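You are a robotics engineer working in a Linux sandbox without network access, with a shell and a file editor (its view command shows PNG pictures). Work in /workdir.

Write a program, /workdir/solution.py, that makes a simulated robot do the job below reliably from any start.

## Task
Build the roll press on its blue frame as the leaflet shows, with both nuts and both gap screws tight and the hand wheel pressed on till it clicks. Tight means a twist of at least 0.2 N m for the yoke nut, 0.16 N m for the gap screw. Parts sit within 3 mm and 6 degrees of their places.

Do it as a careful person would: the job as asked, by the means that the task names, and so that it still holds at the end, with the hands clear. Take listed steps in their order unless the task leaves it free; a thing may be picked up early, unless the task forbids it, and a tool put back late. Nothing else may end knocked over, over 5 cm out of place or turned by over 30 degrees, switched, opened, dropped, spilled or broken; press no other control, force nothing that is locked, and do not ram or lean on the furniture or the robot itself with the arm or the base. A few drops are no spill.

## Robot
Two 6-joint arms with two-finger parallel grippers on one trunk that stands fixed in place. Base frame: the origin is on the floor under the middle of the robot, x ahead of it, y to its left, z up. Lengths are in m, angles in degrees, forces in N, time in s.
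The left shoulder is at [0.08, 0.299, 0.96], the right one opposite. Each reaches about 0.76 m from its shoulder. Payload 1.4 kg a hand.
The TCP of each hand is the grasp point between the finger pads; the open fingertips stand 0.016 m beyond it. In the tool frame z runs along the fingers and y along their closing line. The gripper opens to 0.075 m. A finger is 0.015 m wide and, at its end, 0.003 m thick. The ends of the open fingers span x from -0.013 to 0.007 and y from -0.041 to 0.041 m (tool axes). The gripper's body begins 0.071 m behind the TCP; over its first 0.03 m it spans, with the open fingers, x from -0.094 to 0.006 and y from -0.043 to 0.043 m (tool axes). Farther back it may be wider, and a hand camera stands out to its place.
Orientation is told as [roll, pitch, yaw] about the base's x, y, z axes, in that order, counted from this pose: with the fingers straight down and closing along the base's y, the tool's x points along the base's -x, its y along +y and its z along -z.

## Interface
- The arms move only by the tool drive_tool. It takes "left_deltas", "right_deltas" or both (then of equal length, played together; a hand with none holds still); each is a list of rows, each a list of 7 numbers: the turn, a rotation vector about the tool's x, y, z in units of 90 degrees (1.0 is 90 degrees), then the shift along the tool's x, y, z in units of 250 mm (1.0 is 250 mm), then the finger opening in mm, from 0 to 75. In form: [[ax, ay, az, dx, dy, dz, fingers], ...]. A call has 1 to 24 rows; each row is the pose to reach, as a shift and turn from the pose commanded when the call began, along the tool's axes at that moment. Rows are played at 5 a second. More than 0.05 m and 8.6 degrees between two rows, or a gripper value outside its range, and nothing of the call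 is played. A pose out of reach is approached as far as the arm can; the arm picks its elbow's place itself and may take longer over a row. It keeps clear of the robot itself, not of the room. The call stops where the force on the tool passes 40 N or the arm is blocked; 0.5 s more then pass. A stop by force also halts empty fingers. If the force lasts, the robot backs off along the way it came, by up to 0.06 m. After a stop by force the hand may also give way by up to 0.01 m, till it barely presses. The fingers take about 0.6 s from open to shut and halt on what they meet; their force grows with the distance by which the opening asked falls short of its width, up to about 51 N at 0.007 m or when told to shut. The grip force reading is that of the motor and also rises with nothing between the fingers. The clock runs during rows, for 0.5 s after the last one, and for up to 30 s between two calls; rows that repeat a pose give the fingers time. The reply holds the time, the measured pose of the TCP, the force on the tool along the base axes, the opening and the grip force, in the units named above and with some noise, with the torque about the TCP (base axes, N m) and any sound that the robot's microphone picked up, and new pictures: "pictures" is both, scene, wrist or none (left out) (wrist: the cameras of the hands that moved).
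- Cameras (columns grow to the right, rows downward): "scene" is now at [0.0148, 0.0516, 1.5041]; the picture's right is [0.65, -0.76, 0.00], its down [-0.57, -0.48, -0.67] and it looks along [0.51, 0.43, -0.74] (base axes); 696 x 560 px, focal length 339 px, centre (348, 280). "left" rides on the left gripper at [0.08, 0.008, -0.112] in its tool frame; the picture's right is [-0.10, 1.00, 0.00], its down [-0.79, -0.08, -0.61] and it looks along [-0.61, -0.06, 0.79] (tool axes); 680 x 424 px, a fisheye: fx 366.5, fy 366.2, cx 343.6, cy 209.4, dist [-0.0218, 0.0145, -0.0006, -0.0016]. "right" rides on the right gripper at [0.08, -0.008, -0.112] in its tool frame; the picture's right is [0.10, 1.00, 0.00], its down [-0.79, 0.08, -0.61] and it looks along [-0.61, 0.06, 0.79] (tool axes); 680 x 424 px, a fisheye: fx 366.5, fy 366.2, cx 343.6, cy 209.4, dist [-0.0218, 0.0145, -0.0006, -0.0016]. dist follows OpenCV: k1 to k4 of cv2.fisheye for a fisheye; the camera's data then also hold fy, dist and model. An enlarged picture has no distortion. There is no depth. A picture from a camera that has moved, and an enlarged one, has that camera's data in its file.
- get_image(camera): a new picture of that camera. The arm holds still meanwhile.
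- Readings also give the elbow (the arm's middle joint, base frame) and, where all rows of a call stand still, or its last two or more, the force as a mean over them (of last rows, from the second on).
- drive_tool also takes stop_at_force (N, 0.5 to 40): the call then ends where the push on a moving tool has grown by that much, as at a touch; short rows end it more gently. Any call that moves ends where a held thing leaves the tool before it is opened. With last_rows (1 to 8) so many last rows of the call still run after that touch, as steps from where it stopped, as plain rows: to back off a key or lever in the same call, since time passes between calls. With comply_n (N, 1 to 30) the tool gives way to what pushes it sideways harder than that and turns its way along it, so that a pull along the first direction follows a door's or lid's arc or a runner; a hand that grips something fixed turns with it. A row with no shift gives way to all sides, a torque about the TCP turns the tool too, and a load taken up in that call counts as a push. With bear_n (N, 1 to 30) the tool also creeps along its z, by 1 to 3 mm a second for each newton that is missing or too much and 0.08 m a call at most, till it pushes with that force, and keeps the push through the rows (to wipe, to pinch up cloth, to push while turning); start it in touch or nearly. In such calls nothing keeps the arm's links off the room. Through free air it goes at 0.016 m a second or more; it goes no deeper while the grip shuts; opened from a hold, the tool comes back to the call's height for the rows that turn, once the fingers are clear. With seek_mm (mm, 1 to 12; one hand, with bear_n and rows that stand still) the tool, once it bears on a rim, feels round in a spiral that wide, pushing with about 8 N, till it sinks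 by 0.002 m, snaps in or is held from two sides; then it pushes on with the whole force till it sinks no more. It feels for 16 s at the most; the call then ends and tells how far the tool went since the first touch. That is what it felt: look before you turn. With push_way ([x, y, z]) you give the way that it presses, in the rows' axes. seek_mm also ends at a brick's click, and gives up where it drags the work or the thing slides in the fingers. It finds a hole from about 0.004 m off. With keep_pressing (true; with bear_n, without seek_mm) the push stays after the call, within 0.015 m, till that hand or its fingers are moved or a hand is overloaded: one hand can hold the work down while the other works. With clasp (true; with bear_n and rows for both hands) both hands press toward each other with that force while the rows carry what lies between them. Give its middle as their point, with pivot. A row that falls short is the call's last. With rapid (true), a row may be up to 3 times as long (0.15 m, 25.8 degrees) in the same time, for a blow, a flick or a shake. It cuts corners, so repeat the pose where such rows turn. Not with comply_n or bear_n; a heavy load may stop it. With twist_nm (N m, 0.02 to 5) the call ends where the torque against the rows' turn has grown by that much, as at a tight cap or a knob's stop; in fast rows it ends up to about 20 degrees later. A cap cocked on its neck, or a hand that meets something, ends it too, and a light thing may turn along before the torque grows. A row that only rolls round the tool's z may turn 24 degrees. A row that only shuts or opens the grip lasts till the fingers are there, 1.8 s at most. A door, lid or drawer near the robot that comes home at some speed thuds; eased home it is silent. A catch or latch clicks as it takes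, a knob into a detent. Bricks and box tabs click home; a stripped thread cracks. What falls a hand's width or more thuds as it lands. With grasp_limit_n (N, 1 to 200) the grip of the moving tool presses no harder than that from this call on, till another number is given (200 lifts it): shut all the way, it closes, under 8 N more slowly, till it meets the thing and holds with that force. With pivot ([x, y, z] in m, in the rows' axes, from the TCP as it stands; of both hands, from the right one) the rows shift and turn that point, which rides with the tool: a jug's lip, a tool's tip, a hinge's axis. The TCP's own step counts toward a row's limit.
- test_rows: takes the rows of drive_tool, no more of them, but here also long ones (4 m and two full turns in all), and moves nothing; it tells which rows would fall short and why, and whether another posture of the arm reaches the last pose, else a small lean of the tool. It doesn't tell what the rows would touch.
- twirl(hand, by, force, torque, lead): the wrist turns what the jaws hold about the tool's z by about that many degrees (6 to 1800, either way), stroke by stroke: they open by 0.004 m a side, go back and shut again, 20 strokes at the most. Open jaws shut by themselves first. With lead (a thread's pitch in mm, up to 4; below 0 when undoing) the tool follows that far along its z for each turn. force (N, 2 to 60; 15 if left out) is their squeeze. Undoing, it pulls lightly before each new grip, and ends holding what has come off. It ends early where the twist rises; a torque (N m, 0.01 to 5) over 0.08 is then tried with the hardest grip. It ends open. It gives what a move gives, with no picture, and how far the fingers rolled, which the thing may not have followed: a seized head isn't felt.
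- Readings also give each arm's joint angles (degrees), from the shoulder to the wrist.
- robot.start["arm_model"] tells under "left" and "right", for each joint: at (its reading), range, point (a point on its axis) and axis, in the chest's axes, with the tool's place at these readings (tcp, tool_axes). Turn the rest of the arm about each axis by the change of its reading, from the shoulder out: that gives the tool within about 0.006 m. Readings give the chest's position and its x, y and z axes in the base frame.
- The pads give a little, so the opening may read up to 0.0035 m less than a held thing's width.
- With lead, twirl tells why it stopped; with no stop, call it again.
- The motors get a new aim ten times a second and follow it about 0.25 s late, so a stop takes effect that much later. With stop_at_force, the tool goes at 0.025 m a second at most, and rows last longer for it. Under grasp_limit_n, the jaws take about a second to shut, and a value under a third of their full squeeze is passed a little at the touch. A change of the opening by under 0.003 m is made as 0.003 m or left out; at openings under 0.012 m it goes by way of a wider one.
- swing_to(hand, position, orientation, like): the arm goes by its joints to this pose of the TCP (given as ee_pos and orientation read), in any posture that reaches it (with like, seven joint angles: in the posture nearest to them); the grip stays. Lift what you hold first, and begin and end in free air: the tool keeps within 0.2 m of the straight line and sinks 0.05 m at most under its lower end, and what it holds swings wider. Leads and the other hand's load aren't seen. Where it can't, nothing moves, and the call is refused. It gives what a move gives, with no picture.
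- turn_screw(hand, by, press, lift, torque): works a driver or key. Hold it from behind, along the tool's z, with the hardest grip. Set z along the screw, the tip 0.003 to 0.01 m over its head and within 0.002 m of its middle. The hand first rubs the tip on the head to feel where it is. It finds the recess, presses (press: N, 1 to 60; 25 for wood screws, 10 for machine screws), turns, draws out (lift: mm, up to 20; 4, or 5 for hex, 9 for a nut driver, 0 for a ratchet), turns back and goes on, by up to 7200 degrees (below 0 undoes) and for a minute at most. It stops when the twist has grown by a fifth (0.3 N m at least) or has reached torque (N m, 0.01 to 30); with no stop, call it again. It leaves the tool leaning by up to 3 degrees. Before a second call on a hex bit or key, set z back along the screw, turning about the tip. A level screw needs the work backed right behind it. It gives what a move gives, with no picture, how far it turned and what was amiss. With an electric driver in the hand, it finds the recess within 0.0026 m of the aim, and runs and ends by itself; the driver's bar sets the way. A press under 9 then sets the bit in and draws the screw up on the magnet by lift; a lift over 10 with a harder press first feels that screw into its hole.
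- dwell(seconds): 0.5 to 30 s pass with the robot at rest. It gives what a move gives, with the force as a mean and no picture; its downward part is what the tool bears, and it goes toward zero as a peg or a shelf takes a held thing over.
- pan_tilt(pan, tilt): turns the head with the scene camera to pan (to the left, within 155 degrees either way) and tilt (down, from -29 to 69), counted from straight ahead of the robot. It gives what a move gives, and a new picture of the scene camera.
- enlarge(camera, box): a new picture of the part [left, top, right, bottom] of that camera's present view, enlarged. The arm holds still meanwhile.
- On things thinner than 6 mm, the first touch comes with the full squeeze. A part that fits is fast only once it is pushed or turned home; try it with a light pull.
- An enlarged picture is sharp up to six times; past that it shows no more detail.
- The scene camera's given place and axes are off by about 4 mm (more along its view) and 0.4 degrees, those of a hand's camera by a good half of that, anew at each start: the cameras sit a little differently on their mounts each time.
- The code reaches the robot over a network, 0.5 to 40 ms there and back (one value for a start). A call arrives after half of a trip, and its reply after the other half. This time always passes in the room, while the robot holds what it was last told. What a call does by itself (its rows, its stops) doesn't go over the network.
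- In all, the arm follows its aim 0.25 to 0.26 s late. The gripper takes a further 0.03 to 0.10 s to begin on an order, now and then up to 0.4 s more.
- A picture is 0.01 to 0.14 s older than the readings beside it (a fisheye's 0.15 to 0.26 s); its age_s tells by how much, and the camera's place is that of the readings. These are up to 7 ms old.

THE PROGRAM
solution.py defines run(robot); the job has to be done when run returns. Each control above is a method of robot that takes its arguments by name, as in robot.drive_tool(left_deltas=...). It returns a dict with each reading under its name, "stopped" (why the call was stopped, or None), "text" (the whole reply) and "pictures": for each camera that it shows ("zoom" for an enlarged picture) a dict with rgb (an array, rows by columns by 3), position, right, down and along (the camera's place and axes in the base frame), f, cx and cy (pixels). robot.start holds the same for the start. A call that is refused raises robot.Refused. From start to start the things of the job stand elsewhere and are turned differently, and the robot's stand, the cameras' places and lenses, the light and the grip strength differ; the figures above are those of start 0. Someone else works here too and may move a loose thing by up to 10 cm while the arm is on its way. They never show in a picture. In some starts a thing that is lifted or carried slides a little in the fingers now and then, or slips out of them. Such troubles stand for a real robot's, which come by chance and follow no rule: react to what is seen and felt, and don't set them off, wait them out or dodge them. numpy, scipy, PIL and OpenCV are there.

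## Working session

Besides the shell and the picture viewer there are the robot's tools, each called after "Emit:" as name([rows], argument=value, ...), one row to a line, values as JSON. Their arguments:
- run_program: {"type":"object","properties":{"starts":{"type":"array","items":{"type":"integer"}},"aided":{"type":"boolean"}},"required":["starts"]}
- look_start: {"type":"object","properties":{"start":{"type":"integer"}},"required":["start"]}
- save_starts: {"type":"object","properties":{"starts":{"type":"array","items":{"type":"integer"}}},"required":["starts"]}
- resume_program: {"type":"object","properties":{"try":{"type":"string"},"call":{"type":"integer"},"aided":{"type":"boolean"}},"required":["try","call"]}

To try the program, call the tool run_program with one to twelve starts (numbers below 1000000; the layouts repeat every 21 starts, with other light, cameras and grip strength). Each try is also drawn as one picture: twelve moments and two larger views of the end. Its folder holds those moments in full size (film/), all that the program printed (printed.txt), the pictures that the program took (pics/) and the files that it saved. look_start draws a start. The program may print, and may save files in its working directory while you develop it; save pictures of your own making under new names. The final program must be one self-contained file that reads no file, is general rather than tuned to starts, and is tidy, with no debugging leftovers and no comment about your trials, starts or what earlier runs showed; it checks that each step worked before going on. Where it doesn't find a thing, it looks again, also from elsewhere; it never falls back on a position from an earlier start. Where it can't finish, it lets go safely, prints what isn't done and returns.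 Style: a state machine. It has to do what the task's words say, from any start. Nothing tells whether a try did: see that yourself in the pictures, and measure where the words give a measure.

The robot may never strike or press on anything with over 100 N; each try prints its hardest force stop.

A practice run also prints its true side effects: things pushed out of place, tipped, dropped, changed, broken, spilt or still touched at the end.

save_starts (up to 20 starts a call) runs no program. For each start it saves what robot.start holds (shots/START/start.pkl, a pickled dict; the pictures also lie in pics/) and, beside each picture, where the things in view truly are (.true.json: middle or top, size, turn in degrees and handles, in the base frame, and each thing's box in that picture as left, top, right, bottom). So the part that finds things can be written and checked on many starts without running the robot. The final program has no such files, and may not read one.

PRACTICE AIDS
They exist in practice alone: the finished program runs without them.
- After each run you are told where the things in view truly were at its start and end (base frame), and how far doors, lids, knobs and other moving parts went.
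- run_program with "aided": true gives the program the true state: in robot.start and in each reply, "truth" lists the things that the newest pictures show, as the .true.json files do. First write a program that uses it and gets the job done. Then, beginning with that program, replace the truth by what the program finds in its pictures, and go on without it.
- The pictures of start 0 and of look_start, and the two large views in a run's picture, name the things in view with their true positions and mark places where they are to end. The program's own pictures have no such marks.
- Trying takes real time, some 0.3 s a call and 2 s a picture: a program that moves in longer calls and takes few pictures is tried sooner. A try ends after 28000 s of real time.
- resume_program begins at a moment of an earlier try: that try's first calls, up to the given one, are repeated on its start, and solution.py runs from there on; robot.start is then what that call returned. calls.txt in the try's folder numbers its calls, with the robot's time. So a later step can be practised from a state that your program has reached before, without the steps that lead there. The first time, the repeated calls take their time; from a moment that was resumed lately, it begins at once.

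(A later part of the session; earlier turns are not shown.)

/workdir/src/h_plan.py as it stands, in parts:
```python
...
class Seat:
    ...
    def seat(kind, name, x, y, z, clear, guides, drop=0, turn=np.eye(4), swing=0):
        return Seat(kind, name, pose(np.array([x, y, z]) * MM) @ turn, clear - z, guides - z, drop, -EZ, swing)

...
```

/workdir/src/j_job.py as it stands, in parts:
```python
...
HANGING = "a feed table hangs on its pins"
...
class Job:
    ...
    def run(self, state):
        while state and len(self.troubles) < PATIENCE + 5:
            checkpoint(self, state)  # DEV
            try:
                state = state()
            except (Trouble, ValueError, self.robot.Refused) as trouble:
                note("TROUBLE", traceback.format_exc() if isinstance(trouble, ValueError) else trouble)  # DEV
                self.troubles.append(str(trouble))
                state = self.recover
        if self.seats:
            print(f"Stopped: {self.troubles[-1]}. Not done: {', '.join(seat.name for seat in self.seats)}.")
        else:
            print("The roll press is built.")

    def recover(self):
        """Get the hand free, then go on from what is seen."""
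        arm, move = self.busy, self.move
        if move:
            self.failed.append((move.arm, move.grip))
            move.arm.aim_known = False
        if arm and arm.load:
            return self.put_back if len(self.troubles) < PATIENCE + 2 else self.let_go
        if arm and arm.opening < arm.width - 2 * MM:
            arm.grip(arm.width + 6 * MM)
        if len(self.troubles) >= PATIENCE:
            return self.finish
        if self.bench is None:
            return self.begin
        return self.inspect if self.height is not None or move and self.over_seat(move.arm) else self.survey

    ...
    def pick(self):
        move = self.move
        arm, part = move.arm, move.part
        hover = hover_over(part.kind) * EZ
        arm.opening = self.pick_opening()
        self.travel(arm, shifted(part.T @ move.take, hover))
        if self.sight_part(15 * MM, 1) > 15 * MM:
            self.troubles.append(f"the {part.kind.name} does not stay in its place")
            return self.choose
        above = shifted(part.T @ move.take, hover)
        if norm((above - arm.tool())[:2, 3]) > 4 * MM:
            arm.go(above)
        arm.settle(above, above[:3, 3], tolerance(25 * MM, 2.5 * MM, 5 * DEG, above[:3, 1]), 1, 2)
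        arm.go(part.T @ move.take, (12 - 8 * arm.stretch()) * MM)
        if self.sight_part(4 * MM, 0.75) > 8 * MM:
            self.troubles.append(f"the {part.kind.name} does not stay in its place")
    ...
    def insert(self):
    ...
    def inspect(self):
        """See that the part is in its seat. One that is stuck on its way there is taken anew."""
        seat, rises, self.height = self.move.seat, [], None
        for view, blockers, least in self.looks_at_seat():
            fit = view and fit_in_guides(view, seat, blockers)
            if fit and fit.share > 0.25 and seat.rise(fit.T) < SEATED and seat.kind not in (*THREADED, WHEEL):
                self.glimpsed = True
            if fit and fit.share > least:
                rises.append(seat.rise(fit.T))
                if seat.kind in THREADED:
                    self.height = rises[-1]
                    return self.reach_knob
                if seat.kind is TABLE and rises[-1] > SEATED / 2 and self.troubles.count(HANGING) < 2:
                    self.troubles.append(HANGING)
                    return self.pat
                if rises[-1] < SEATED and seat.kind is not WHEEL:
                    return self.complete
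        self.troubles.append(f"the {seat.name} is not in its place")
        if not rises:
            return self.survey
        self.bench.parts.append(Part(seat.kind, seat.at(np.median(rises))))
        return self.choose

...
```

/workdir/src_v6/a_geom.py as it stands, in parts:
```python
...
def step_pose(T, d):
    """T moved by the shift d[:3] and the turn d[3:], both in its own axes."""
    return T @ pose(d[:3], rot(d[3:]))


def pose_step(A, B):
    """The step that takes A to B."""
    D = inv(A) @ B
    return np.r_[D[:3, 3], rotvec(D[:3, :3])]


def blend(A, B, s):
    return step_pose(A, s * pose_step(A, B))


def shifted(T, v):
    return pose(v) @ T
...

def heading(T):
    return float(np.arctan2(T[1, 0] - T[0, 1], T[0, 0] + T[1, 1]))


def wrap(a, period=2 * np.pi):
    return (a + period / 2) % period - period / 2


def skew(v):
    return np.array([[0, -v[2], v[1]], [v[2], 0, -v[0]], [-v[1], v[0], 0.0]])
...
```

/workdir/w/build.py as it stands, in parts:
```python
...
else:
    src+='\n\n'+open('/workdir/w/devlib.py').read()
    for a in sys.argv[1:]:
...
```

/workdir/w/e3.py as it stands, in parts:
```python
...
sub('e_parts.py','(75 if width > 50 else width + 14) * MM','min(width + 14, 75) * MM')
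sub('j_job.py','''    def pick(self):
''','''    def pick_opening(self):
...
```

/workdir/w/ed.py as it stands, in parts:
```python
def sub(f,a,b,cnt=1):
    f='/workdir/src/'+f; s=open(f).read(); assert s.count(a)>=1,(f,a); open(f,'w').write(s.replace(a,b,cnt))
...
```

```bash
cd /workdir && export OMP_NUM_THREADS=1 && python3 - <<'E'
import sys; sys.path.insert(0,'w')
from ed import *
sub('a_geom.py','''def blend(A, B, s):
    return step_pose(A, s * pose_step(A, B))


''','')
sub('a_geom.py','''def heading(T):
    return float(np.arctan2(T[1, 0] - T[0, 1], T[0, 0] + T[1, 1]))


def wrap(a, period=2 * np.pi):
    return (a + period / 2) % period - period / 2


''','')
open('w/devlib.py','a').write('''def heading(T): return float(np.arctan2(T[1, 0] - T[0, 1], T[0, 0] + T[1, 1]))
def wrap(a, period=2 * np.pi): return (a + period / 2) % period - period / 2
''')
sub('j_job.py','self.troubles.append(str(trouble))','self.setback(str(trouble))')
sub('j_job.py','self.troubles.append(f"the {part.kind.name} does not stay in its place")','self.setback(f"the {part.kind.name} does not stay in its place")',2)
sub('j_job.py','self.troubles.append(HANGING)','self.setback(HANGING)')
sub('j_job.py','self.troubles.append(f"the {seat.name} is not in its place")','self.setback(f"the {seat.name} is not seen in its place")')
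sub('j_job.py','''    def recover(self):''','''    def setback(self, reason):
        print(f"Setback: {reason}.")
        self.troubles.append(reason)

    def recover(self):''')
E
python3 w/build.py final && python3 w/lint.py | grep -v "unused local"; cp -r src src_v7; python3 w/build.py
```

```text
unused globals ['run']
unused methods []
unused attrs set()
2715 lines; longer than 130: 23 140: 6 120: 72
```

Emit:
run_program(starts=[275,276,277,278,279,280])

```text
start 275: the program ran to its end; ended at 2355 s after 1168 calls; force stops 0; side effects: none; picture: runs/063_start275/film.png
truly, at the start (base frame, m): lower roll middle [0.416, 0.215, 0.771], turned 2.0 degrees; long-ended upper roll middle [0.488, 0.207, 0.771], turned 2.0 degrees; press yoke middle [0.597, 0.312, 0.746], turned -104.0 degrees; half bearing middle [0.447, 0.066, 0.749], turned -87.0 degrees; double bearing middle [0.404, -0.062, 0.757], turned -100.0 degrees; half bearing middle [0.412, -0.224, 0.749], turned -107.0 degrees; feed table middle [0.669, -0.172, 0.758], turned -92.0 degrees; half bearing middle [0.417, 0.0, 0.749], turned -82.0 degrees; double bearing middle [0.404, -0.149, 0.757], turned -76.0 degrees; half bearing middle [0.461, -0.328, 0.749], turned -84.0 degrees; feed table middle [0.684, -0.325, 0.758], turned -118.0 degrees; yoke nut middle [0.605, -0.152, 0.749], turned -124.0 degrees; gap screw middle [0.569, -0.326, 0.77], turned -93.0 degrees; yoke nut middle [0.395, -0.34, 0.749], turned -102.0 degrees; gap screw middle [0.567, -0.386, 0.77], turned -93.0 degrees; hand wheel middle [0.521, -0.205, 0.776], turned 25.0 degrees
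truly, at the end (base frame, m): lower roll middle [0.59, 0.015, 0.789], turned 180.0 degrees; long-ended upper roll middle [0.59, 0.005, 0.824], turned 0.0 degrees; press yoke middle [0.591, 0.01, 0.852], turned -90.0 degrees; half bearing middle [0.59, -0.056, 0.781], turned -90.0 degrees; double bearing middle [0.59, 0.076, 0.807], turned -90.0 degrees; half bearing middle [0.59, 0.076, 0.833], turned -90.0 degrees; feed table middle [0.636, 0.01, 0.794], turned -90.0 degrees; double bearing middle [0.59, -0.057, 0.807], turned -90.0 degrees; half bearing middle [0.59, -0.056, 0.833], turned 90.0 degrees; feed table middle [0.544, 0.01, 0.794], turned -90.0 degrees; yoke nut middle [0.616, -0.056, 0.867], turned -98.0 degrees; gap screw middle [0.591, 0.076, 0.87], turned -31.0 degrees; yoke nut middle [0.564, 0.076, 0.867], turned -59.0 degrees; gap screw middle [0.591, -0.056, 0.87], turned -42.0 degrees; hand wheel middle [0.59, -0.089, 0.824], turned 0.0 degrees
Setback: the double bearing is not where it was seen.
Setback: a part slipped out of the fingers.
Setback: a part slipped out of the fingers.
The roll press is built.

start 276: the program ran to its end; ended at 2271 s after 1112 calls; force stops 0; side effects: none; picture: runs/063_start276/film.png
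truly, at the start (base frame, m): lower roll middle [0.436, 0.344, 0.771], turned -9.0 degrees; long-ended upper roll middle [0.505, 0.322, 0.771], turned -9.0 degrees; press yoke middle [0.701, 0.244, 0.746], turned -97.0 degrees; half bearing middle [0.445, 0.138, 0.749], turned -90.0 degrees; double bearing middle [0.4, -0.058, 0.757], turned -110.0 degrees; half bearing middle [0.454, -0.197, 0.749], turned -65.0 degrees; feed table middle [0.653, -0.219, 0.758], turned -114.0 degrees; half bearing middle [0.43, 0.073, 0.749], turned -85.0 degrees; double bearing middle [0.407, -0.14, 0.757], turned -99.0 degrees; half bearing middle [0.449, -0.259, 0.749], turned -113.0 degrees; feed table middle [0.736, -0.34, 0.758], turned -52.0 degrees; yoke nut middle [0.56, -0.281, 0.749], turned -52.0 degrees; gap screw middle [0.568, -0.349, 0.77], turned -86.0 degrees; yoke nut middle [0.509, -0.273, 0.749], turned -79.0 degrees; gap screw middle [0.572, -0.408, 0.77], turned -86.0 degrees; hand wheel middle [0.564, -0.193, 0.776], turned 20.0 degrees
truly, at the end (base frame, m): lower roll middle [0.59, 0.016, 0.79], turned 180.0 degrees; long-ended upper roll middle [0.59, 0.005, 0.824], turned 0.0 degrees; press yoke middle [0.59, 0.009, 0.852], turned -90.0 degrees; half bearing middle [0.59, -0.056, 0.781], turned -90.0 degrees; double bearing middle [0.59, 0.076, 0.807], turned -90.0 degrees; half bearing middle [0.59, 0.076, 0.833], turned -90.0 degrees; feed table middle [0.636, 0.01, 0.794], turned -90.0 degrees; half bearing middle [0.59, 0.076, 0.781], turned -90.0 degrees; double bearing middle [0.59, -0.056, 0.807], turned -90.0 degrees; half bearing middle [0.59, -0.056, 0.833], turned -90.0 degrees; feed table middle [0.544, 0.01, 0.794], turned -89.0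 degrees; yoke nut middle [0.616, -0.056, 0.867], turned -28.0 degrees; gap screw middle [0.59, 0.075, 0.87], turned -31.0 degrees; yoke nut middle [0.564, 0.076, 0.867], turned -39.0 degrees; gap screw middle [0.59, -0.057, 0.87], turned -45.0 degrees; hand wheel middle [0.59, -0.09, 0.824], turned 0.0 degrees
Setback: the half bearing is not where it was seen.
The roll press is built.

start 277: the program ran to its end; ended at 1219 s after 558 calls; force stops 0; side effects: none; picture: runs/063_start277/film.png
truly, at the start (base frame, m): lower roll middle [0.442, 0.271, 0.771], turned 8.0 degrees; long-ended upper roll middle [0.515, 0.271, 0.771], turned 9.0 degrees; press yoke middle [0.71, 0.173, 0.746], turned -81.0 degrees; half bearing middle [0.438, 0.14, 0.749], turned -71.0 degrees; double bearing middle [0.407, -0.031, 0.757], turned -72.0 degrees; half bearing middle [0.427, -0.216, 0.749], turned -125.0 degrees; feed table middle [0.712, -0.184, 0.758], turned -86.0 degrees; half bearing middle [0.481, 0.049, 0.749], turned -88.0 degrees; double bearing middle [0.423, -0.1, 0.757], turned -113.0 degrees; half bearing middle [0.431, -0.331, 0.749], turned -73.0 degrees; feed table middle [0.587, -0.198, 0.758], turned -81.0 degrees; yoke nut middle [0.446, -0.281, 0.749], turned -96.0 degrees; gap screw middle [0.586, -0.354, 0.77], turned -88.0 degrees; yoke nut middle [0.552, -0.272, 0.749], turned -112.0 degrees; gap screw middle [0.588, -0.414, 0.77], turned -88.0 degrees; hand wheel middle [0.5, -0.145, 0.776], turned 11.0 degrees
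truly, at the end (base frame, m): lower roll middle [0.59, 0.016, 0.79], turned 180.0 degrees; long-ended upper roll middle [0.515, 0.271, 0.771], turned 9.0 degrees; press yoke middle [0.71, 0.173, 0.746], turned -81.0 degrees; half bearing middle [0.59, 0.076, 0.781], turned -90.0 degrees; double bearing middle [0.59, 0.076, 0.807], turned -90.0 degrees; half bearing middle [0.427, -0.216, 0.749], turned -125.0 degrees; feed table middle [0.712, -0.184, 0.758], turned -86.0 degrees; half bearing middle [0.59, -0.056, 0.781], turned -90.0 degrees; double bearing middle [0.167, -0.039, 0.063], turned -85.0 degrees; half bearing middle [0.431, -0.331, 0.749], turned -73.0 degrees; feed table middle [0.587, -0.198, 0.758], turned -81.0 degrees; yoke nut middle [0.446, -0.281, 0.749], turned -96.0 degrees; gap screw middle [0.586, -0.354, 0.77], turned -88.0 degrees; yoke nut middle [0.552, -0.272, 0.749], turned -112.0 degrees; gap screw middle [0.588, -0.414, 0.77], turned -88.0 degrees; hand wheel middle [0.5, -0.145, 0.776], turned 11.0 degrees
Setback: a part slipped out of the fingers.
Setback: a part slipped out of the fingers.
Setback: the right double bearing is not seen in its place.
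Setback: no double bearing is to be seen.
Setback: no double bearing is to be seen.
Setback: no double bearing is to be seen.
Setback: no double bearing is to be seen.
Setback: no double bearing is to be seen.
Setback: no double bearing is to be seen.
Stopped: no double bearing is to be seen. Not done: right double bearing, upper roll, left upper half bearing, right upper half bearing, yoke, left yoke nut, right yoke nut, left gap screw, right gap screw, rear feed table, front feed table, hand wheel.

start 278: the program ran to its end; ended at 2282 s after 1148 calls; force stops 0; side effects: none; picture: runs/063_start278/film.png
truly, at the start (base frame, m): lower roll middle [0.444, 0.35, 0.771], turned -2.0 degrees; long-ended upper roll middle [0.515, 0.337, 0.771], turned -2.0 degrees; press yoke middle [0.725, 0.171, 0.746], turned -96.0 degrees; half bearing middle [0.485, 0.173, 0.749], turned -51.0 degrees; double bearing middle [0.447, -0.078, 0.757], turned -98.0 degrees; half bearing middle [0.404, -0.224, 0.749], turned -103.0 degrees; feed table middle [0.734, -0.188, 0.758], turned -70.0 degrees; half bearing middle [0.45, 0.005, 0.749], turned -91.0 degrees; double bearing middle [0.432, -0.156, 0.757], turned -101.0 degrees; half bearing middle [0.433, -0.313, 0.749], turned -84.0 degrees; feed table middle [0.793, -0.285, 0.758], turned -83.0 degrees; yoke nut middle [0.472, -0.263, 0.749], turned -54.0 degrees; gap screw middle [0.593, -0.331, 0.77], turned -116.0 degrees; yoke nut middle [0.508, -0.309, 0.749], turned -100.0 degrees; gap screw middle [0.567, -0.385, 0.77], turned -116.0 degrees; hand wheel middle [0.533, -0.143, 0.776], turned -32.0 degrees
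truly, at the end (base frame, m): lower roll middle [0.59, 0.014, 0.79], turned -180.0 degrees; long-ended upper roll middle [0.59, 0.005, 0.824], turned 0.0 degrees; press yoke middle [0.59, 0.009, 0.852], turned -90.0 degrees; half bearing middle [0.59, -0.056, 0.781], turned -90.0 degrees; double bearing middle [0.59, 0.076, 0.807], turned -90.0 degrees; half bearing middle [0.59, 0.076, 0.833], turned -90.0 degrees; feed table middle [0.636, 0.01, 0.794], turned -89.0 degrees; half bearing middle [0.59, 0.075, 0.781], turned -90.0 degrees; double bearing middle [0.59, -0.056, 0.807], turned -90.0 degrees; half bearing middle [0.59, -0.056, 0.833], turned -90.0 degrees; feed table middle [0.544, 0.01, 0.794], turned -90.0 degrees; yoke nut middle [0.564, 0.076, 0.867], turned -17.0 degrees; gap screw middle [0.59, 0.075, 0.87], turned -80.0 degrees; yoke nut middle [0.616, -0.056, 0.867], turned -73.0 degrees; gap screw middle [0.59, -0.057, 0.87], turned -75.0 degrees; hand wheel middle [0.59, -0.089, 0.824], turned 0.0 degrees
The roll press is built.

start 279: the program ran to its end; ended at 2376 s after 1170 calls; force stops 1, the hardest at 40 N; side effects: none; picture: runs/063_start279/film.png
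truly, at the start (base frame, m): 
truly, at the end (base frame, m): lower roll middle [0.59, 0.015, 0.79], turned 0.0 degrees; long-ended upper roll middle [0.59, 0.005, 0.824], turned 0.0 degrees; press yoke middle [0.59, 0.01, 0.852], turned -90.0 degrees; half bearing middle [0.59, -0.056, 0.781], turned -90.0 degrees; double bearing middle [0.59, -0.056, 0.807], turned -90.0 degrees; half bearing middle [0.59, 0.076, 0.833], turned -90.0 degrees; feed table middle [0.636, 0.01, 0.794], turned -90.0 degrees; half bearing middle [0.59, 0.076, 0.781], turned -90.0 degrees; double bearing middle [0.59, 0.076, 0.807], turned -90.0 degrees; half bearing middle [0.59, -0.056, 0.833], turned -90.0 degrees; feed table middle [0.544, 0.01, 0.794], turned -90.0 degrees; yoke nut middle [0.564, 0.076, 0.867], turned -36.0 degrees; gap screw middle [0.591, 0.076, 0.87], turned -90.0 degrees; yoke nut middle [0.616, -0.056, 0.867], turned -75.0 degrees; gap screw middle [0.59, -0.056, 0.87], turned -45.0 degrees; hand wheel middle [0.59, -0.089, 0.824], turned 0.0 degrees
Setback: the rear feed table has slid in the fingers.
The roll press is built.

start 280: the program ran to its end; ended at 2241 s after 1040 calls; force stops 0; side effects: none; picture: runs/063_start280/film.png
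truly, at the start (base frame, m): lower roll middle [0.422, 0.292, 0.771], turned -8.0 degrees; long-ended upper roll middle [0.492, 0.272, 0.771], turned -8.0 degrees; press yoke middle [0.722, 0.279, 0.746], turned -92.0 degrees; half bearing middle [0.408, 0.083, 0.749], turned -96.0 degrees; double bearing middle [0.518, -0.133, 0.757], turned -103.0 degrees; half bearing middle [0.395, -0.198, 0.749], turned -93.0 degrees; feed table middle [0.682, -0.242, 0.758], turned -75.0 degrees; half bearing middle [0.433, 0.03, 0.749], turned -126.0 degrees; double bearing middle [0.428, -0.033, 0.757], turned -101.0 degrees; half bearing middle [0.449, -0.308, 0.749], turned -59.0 degrees; feed table middle [0.725, -0.357, 0.758], turned -117.0 degrees; yoke nut middle [0.47, -0.208, 0.749], turned -100.0 degrees; gap screw middle [0.582, -0.296, 0.77], turned -106.0 degrees; yoke nut middle [0.45, -0.367, 0.749], turned -94.0 degrees; gap screw middle [0.566, -0.354, 0.77], turned -106.0 degrees; hand wheel middle [0.559, -0.205, 0.776], turned 5.0 degrees
truly, at the end (base frame, m): lower roll middle [0.59, 0.015, 0.79], turned -180.0 degrees; long-ended upper roll middle [0.59, 0.005, 0.824], turned 0.0 degrees; press yoke middle [0.591, 0.01, 0.852], turned -90.0 degrees; half bearing middle [0.59, 0.076, 0.781], turned -90.0 degrees; double bearing middle [0.59, -0.057, 0.807], turned -90.0 degrees; half bearing middle [0.59, 0.076, 0.833], turned -90.0 degrees; feed table middle [0.636, 0.01, 0.794], turned -88.0 degrees; half bearing middle [0.59, -0.057, 0.781], turned -90.0 degrees; double bearing middle [0.59, 0.076, 0.807], turned -90.0 degrees; half bearing middle [0.59, -0.056, 0.833], turned -90.0 degrees; feed table middle [0.544, 0.01, 0.794], turned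 -90.0 degrees; yoke nut middle [0.564, 0.076, 0.867], turned -55.0 degrees; gap screw middle [0.591, 0.076, 0.87], turned -31.0 degrees; yoke nut middle [0.616, -0.056, 0.867], turned -69.0 degrees; gap screw middle [0.591, -0.056, 0.87], turned -113.0 degrees; hand wheel middle [0.59, -0.089, 0.824], turned 0.0 degrees
Setback: the half bearing is not where it was seen.
The roll press is built.
```

```bash
cd /workdir && grep -n "TROUBLE\|STOPPED\|HEARD" runs/063_start277/notes.txt; grep -n "== " runs/063_start277/notes.txt | tail -60 | head -5; awk '/right double bearing/ && !f {f=1} f' runs/063_start277/notes.txt | head -120
```

```text
28:[62 104s] STOPPED drive_tool stopped in row 8 (left hand): the held thing left the tool; the commanded pose is now the measured one
29:[62 104s] HEARD thud
30:[62 104s] TROUBLE a part slipped out of the fingers
154:[241 365s] STOPPED drive_tool stopped in row 13 (right hand): the held thing left the tool; the commanded pose is now the measured one
155:[241 365s] HEARD thud, thud
156:[241 365s] TROUBLE a part slipped out of the fingers
180:[309 542s] TROUBLE no double bearing is to be seen
194:[359 671s] TROUBLE no double bearing is to be seen
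208:[408 802s] TROUBLE no double bearing is to be seen
222:[457 942s] TROUBLE no double bearing is to be seen
236:[506 1074s] TROUBLE no double bearing is to be seen
250:[556 1204s] TROUBLE no double bearing is to be seen
62:[112 169s] == choose right lower half bearing
64:[112 169s] == pick right lower half bearing
72:[128 200s] == carry right lower half bearing
76:[135 209s] == insert right lower half bearing
83:[148 222s] == lower right lower half bearing
[225 335s] == choose right double bearing
[225 335s] plan right double bearing right (0.6, [('r', 27)], 0) [ 0.53 -0.22 -0.82] [ 0.57  0.   -0.82] 0.0
[225 335s] == pick right double bearing
[233 353s]   locate 0.8 [-0.23  1.06 -0.39  0.19 -0.08 -0.51] chi 0.4
[233 353s] part double bearing 0.8 [-0.2   0.68 -0.01  0.12 -0.06 -0.49]
[233 353s]   settled 0 0.26 [ 2.14 -0.9   4.52  0.5  -0.46 -0.43]
[236 356s]   locate 0.9 [ 2.04 -1.    0.34  0.23 -0.19  0.13] chi 1.1
[236 356s] part double bearing 0.9 [ 1.41 -0.89  0.05  0.15 -0.14  0.11]
[238 358s]   settled 2 0.59 [-0.78 -0.22  0.14 -0.42 -0.11 -0.06]
[239 360s] width 25.1 25.0
[240 362s] == carry right double bearing
[241 365s] STOPPED drive_tool stopped in row 13 (right hand): the held thing left the tool; the commanded pose is now the measured one
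[241 365s] HEARD thud, thud
[241 365s] TROUBLE a part slipped out of the fingers
[241 365s] == recover right double bearing
[241 365s] == inspect right double bearing
[243 366s]   locate 0.8 [ 2.05 -1.88  0.11 -0.02 -0.04 -0.28] chi 1.8
[243 366s] check right double bearing 0.13 16 [ 0.03 -0.    0.    0.07  0.02  0.01] 0.12 0.07
[247 376s] check right double bearing 0.16 29 [-0.09  0.14  2.3   0.19 -0.11  0.37] 0.13 0.12
[252 386s]   locate 0.76 [0.32 1.58 0.57 0.08 0.   0.19] chi 0.8
[252 386s] check right double bearing 0.0 0 [ 0.01  0.01 -0.   -0.    0.   -0.02] 0.01 0.05
[256 392s]   locate 0.69 [-0.83 -0.14  0.84  0.08 -0.06 -0.06] chi 0.7
[256 392s] check right double bearing 0.09 8 [ 0.    0.    0.01  0.07  0.02 -0.  ] 0.05 0.07
[260 398s]   locate 0.82 [-0.64 -1.78  0.06  0.07  0.02 -0.16] chi 1.1
[260 398s] check right double bearing 0.14 15 [ 0.02 -0.06  3.37 -0.05  0.08  0.08] 0.0 0.05
[260 398s] == survey right double bearing
[272 408s] stock 11 of 12 [0.66] []
[272 408s] == choose right double bearing
[272 408s] == search right double bearing
[276 427s] stock 11 of 12 [1.] []
[283 447s] stock 11 of 12 [1.] []
[291 476s] stock 11 of 12 [1.] []
[295 496s] stock 11 of 12 [1.] []
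[299 513s] stock 11 of 12 [1.] []
[305 530s] stock 11 of 12 [1.] []
[309 542s] stock 11 of 12 [1.] []
[309 542s] == choose right double bearing
[309 542s] TROUBLE no double bearing is to be seen
[309 542s] == recover right double bearing
[309 542s] == survey right double bearing
[321 549s] stock 11 of 12 [0.65] []
[321 549s] == choose right double bearing
[321 549s] == search right double bearing
[326 566s] stock 11 of 12 [1.] []
[334 599s] stock 11 of 12 [1.] []
[338 615s] stock 11 of 12 [1.] []
[345 634s] stock 11 of 12 [1.] []
[349 640s] stock 11 of 12 [1.] []
[355 660s] stock 11 of 12 [1.] []
[359 671s] stock 11 of 12 [1.] []
[359 671s] == choose right double bearing
[359 671s] TROUBLE no double bearing is to be seen
[359 671s] == recover right double bearing
[359 671s] == survey right double bearing
[370 686s] stock 11 of 12 [0.65] []
[370 686s] == choose right double bearing
[370 686s] == search right double bearing
[375 704s] stock 11 of 12 [1.] []
[383 731s] stock 11 of 12 [1.] []
[387 745s] stock 11 of 12 [1.] []
[394 766s] stock 11 of 12 [1.] []
[398 772s] stock 11 of 12 [1.] []
[404 790s] stock 11 of 12 [1.] []
[408 802s] stock 11 of 12 [1.] []
[408 802s] == choose right double bearing
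[408 802s] TROUBLE no double bearing is to be seen
[408 802s] == recover right double bearing
[408 802s] == survey right double bearing
[419 819s] stock 11 of 12 [0.66] []
[419 819s] == choose right double bearing
[419 819s] == search right double bearing
[424 839s] stock 11 of 12 [1.] []
[432 871s] stock 11 of 12 [1.] []
[436 889s] stock 11 of 12 [1.] []
[443 909s] stock 11 of 12 [1.] []
[447 914s] stock 11 of 12 [1.] []
[453 933s] stock 11 of 12 [1.] []
[457 942s] stock 11 of 12 [1.] []
[457 942s] == choose right double bearing
[457 942s] TROUBLE no double bearing is to be seen
[457 942s] == recover right double bearing
[457 942s] == survey right double bearing
[468 957s] stock 11 of 12 [0.66] []
[468 957s] == choose right double bearing
[468 957s] == search right double bearing
[473 975s] stock 11 of 12 [1.] []
[481 1005s] stock 11 of 12 [1.] []
[485 1022s] stock 11 of 12 [1.] []
[492 1040s] stock 11 of 12 [1.] []
[496 1046s] stock 11 of 12 [1.] []
[502 1064s] stock 11 of 12 [1.] []
[506 1074s] stock 11 of 12 [1.] []
[506 1074s] == choose right double bearing
[506 1074s] TROUBLE no double bearing is to be seen
[506 1074s] == recover right double bearing
[506 1074s] == survey right double bearing
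[517 1087s] stock 11 of 12 [0.66] []
[517 1087s] == choose right double bearing
[517 1087s] == search right double bearing
[522 1105s] stock 11 of 12 [1.] []
[531 1134s] stock 11 of 12 [1.] []
[535 1152s] stock 11 of 12 [1.] []
[542 1170s] stock 11 of 12 [1.] []
[546 1176s] stock 11 of 12 [1.] []
[552 1195s] stock 11 of 12 [1.] []
[556 1204s] stock 11 of 12 [1.] []
[556 1204s] == choose right double bearing
[556 1204s] TROUBLE no double bearing is to be seen
[556 1204s] == recover right double bearing
[556 1204s] == finish right double bearing
```

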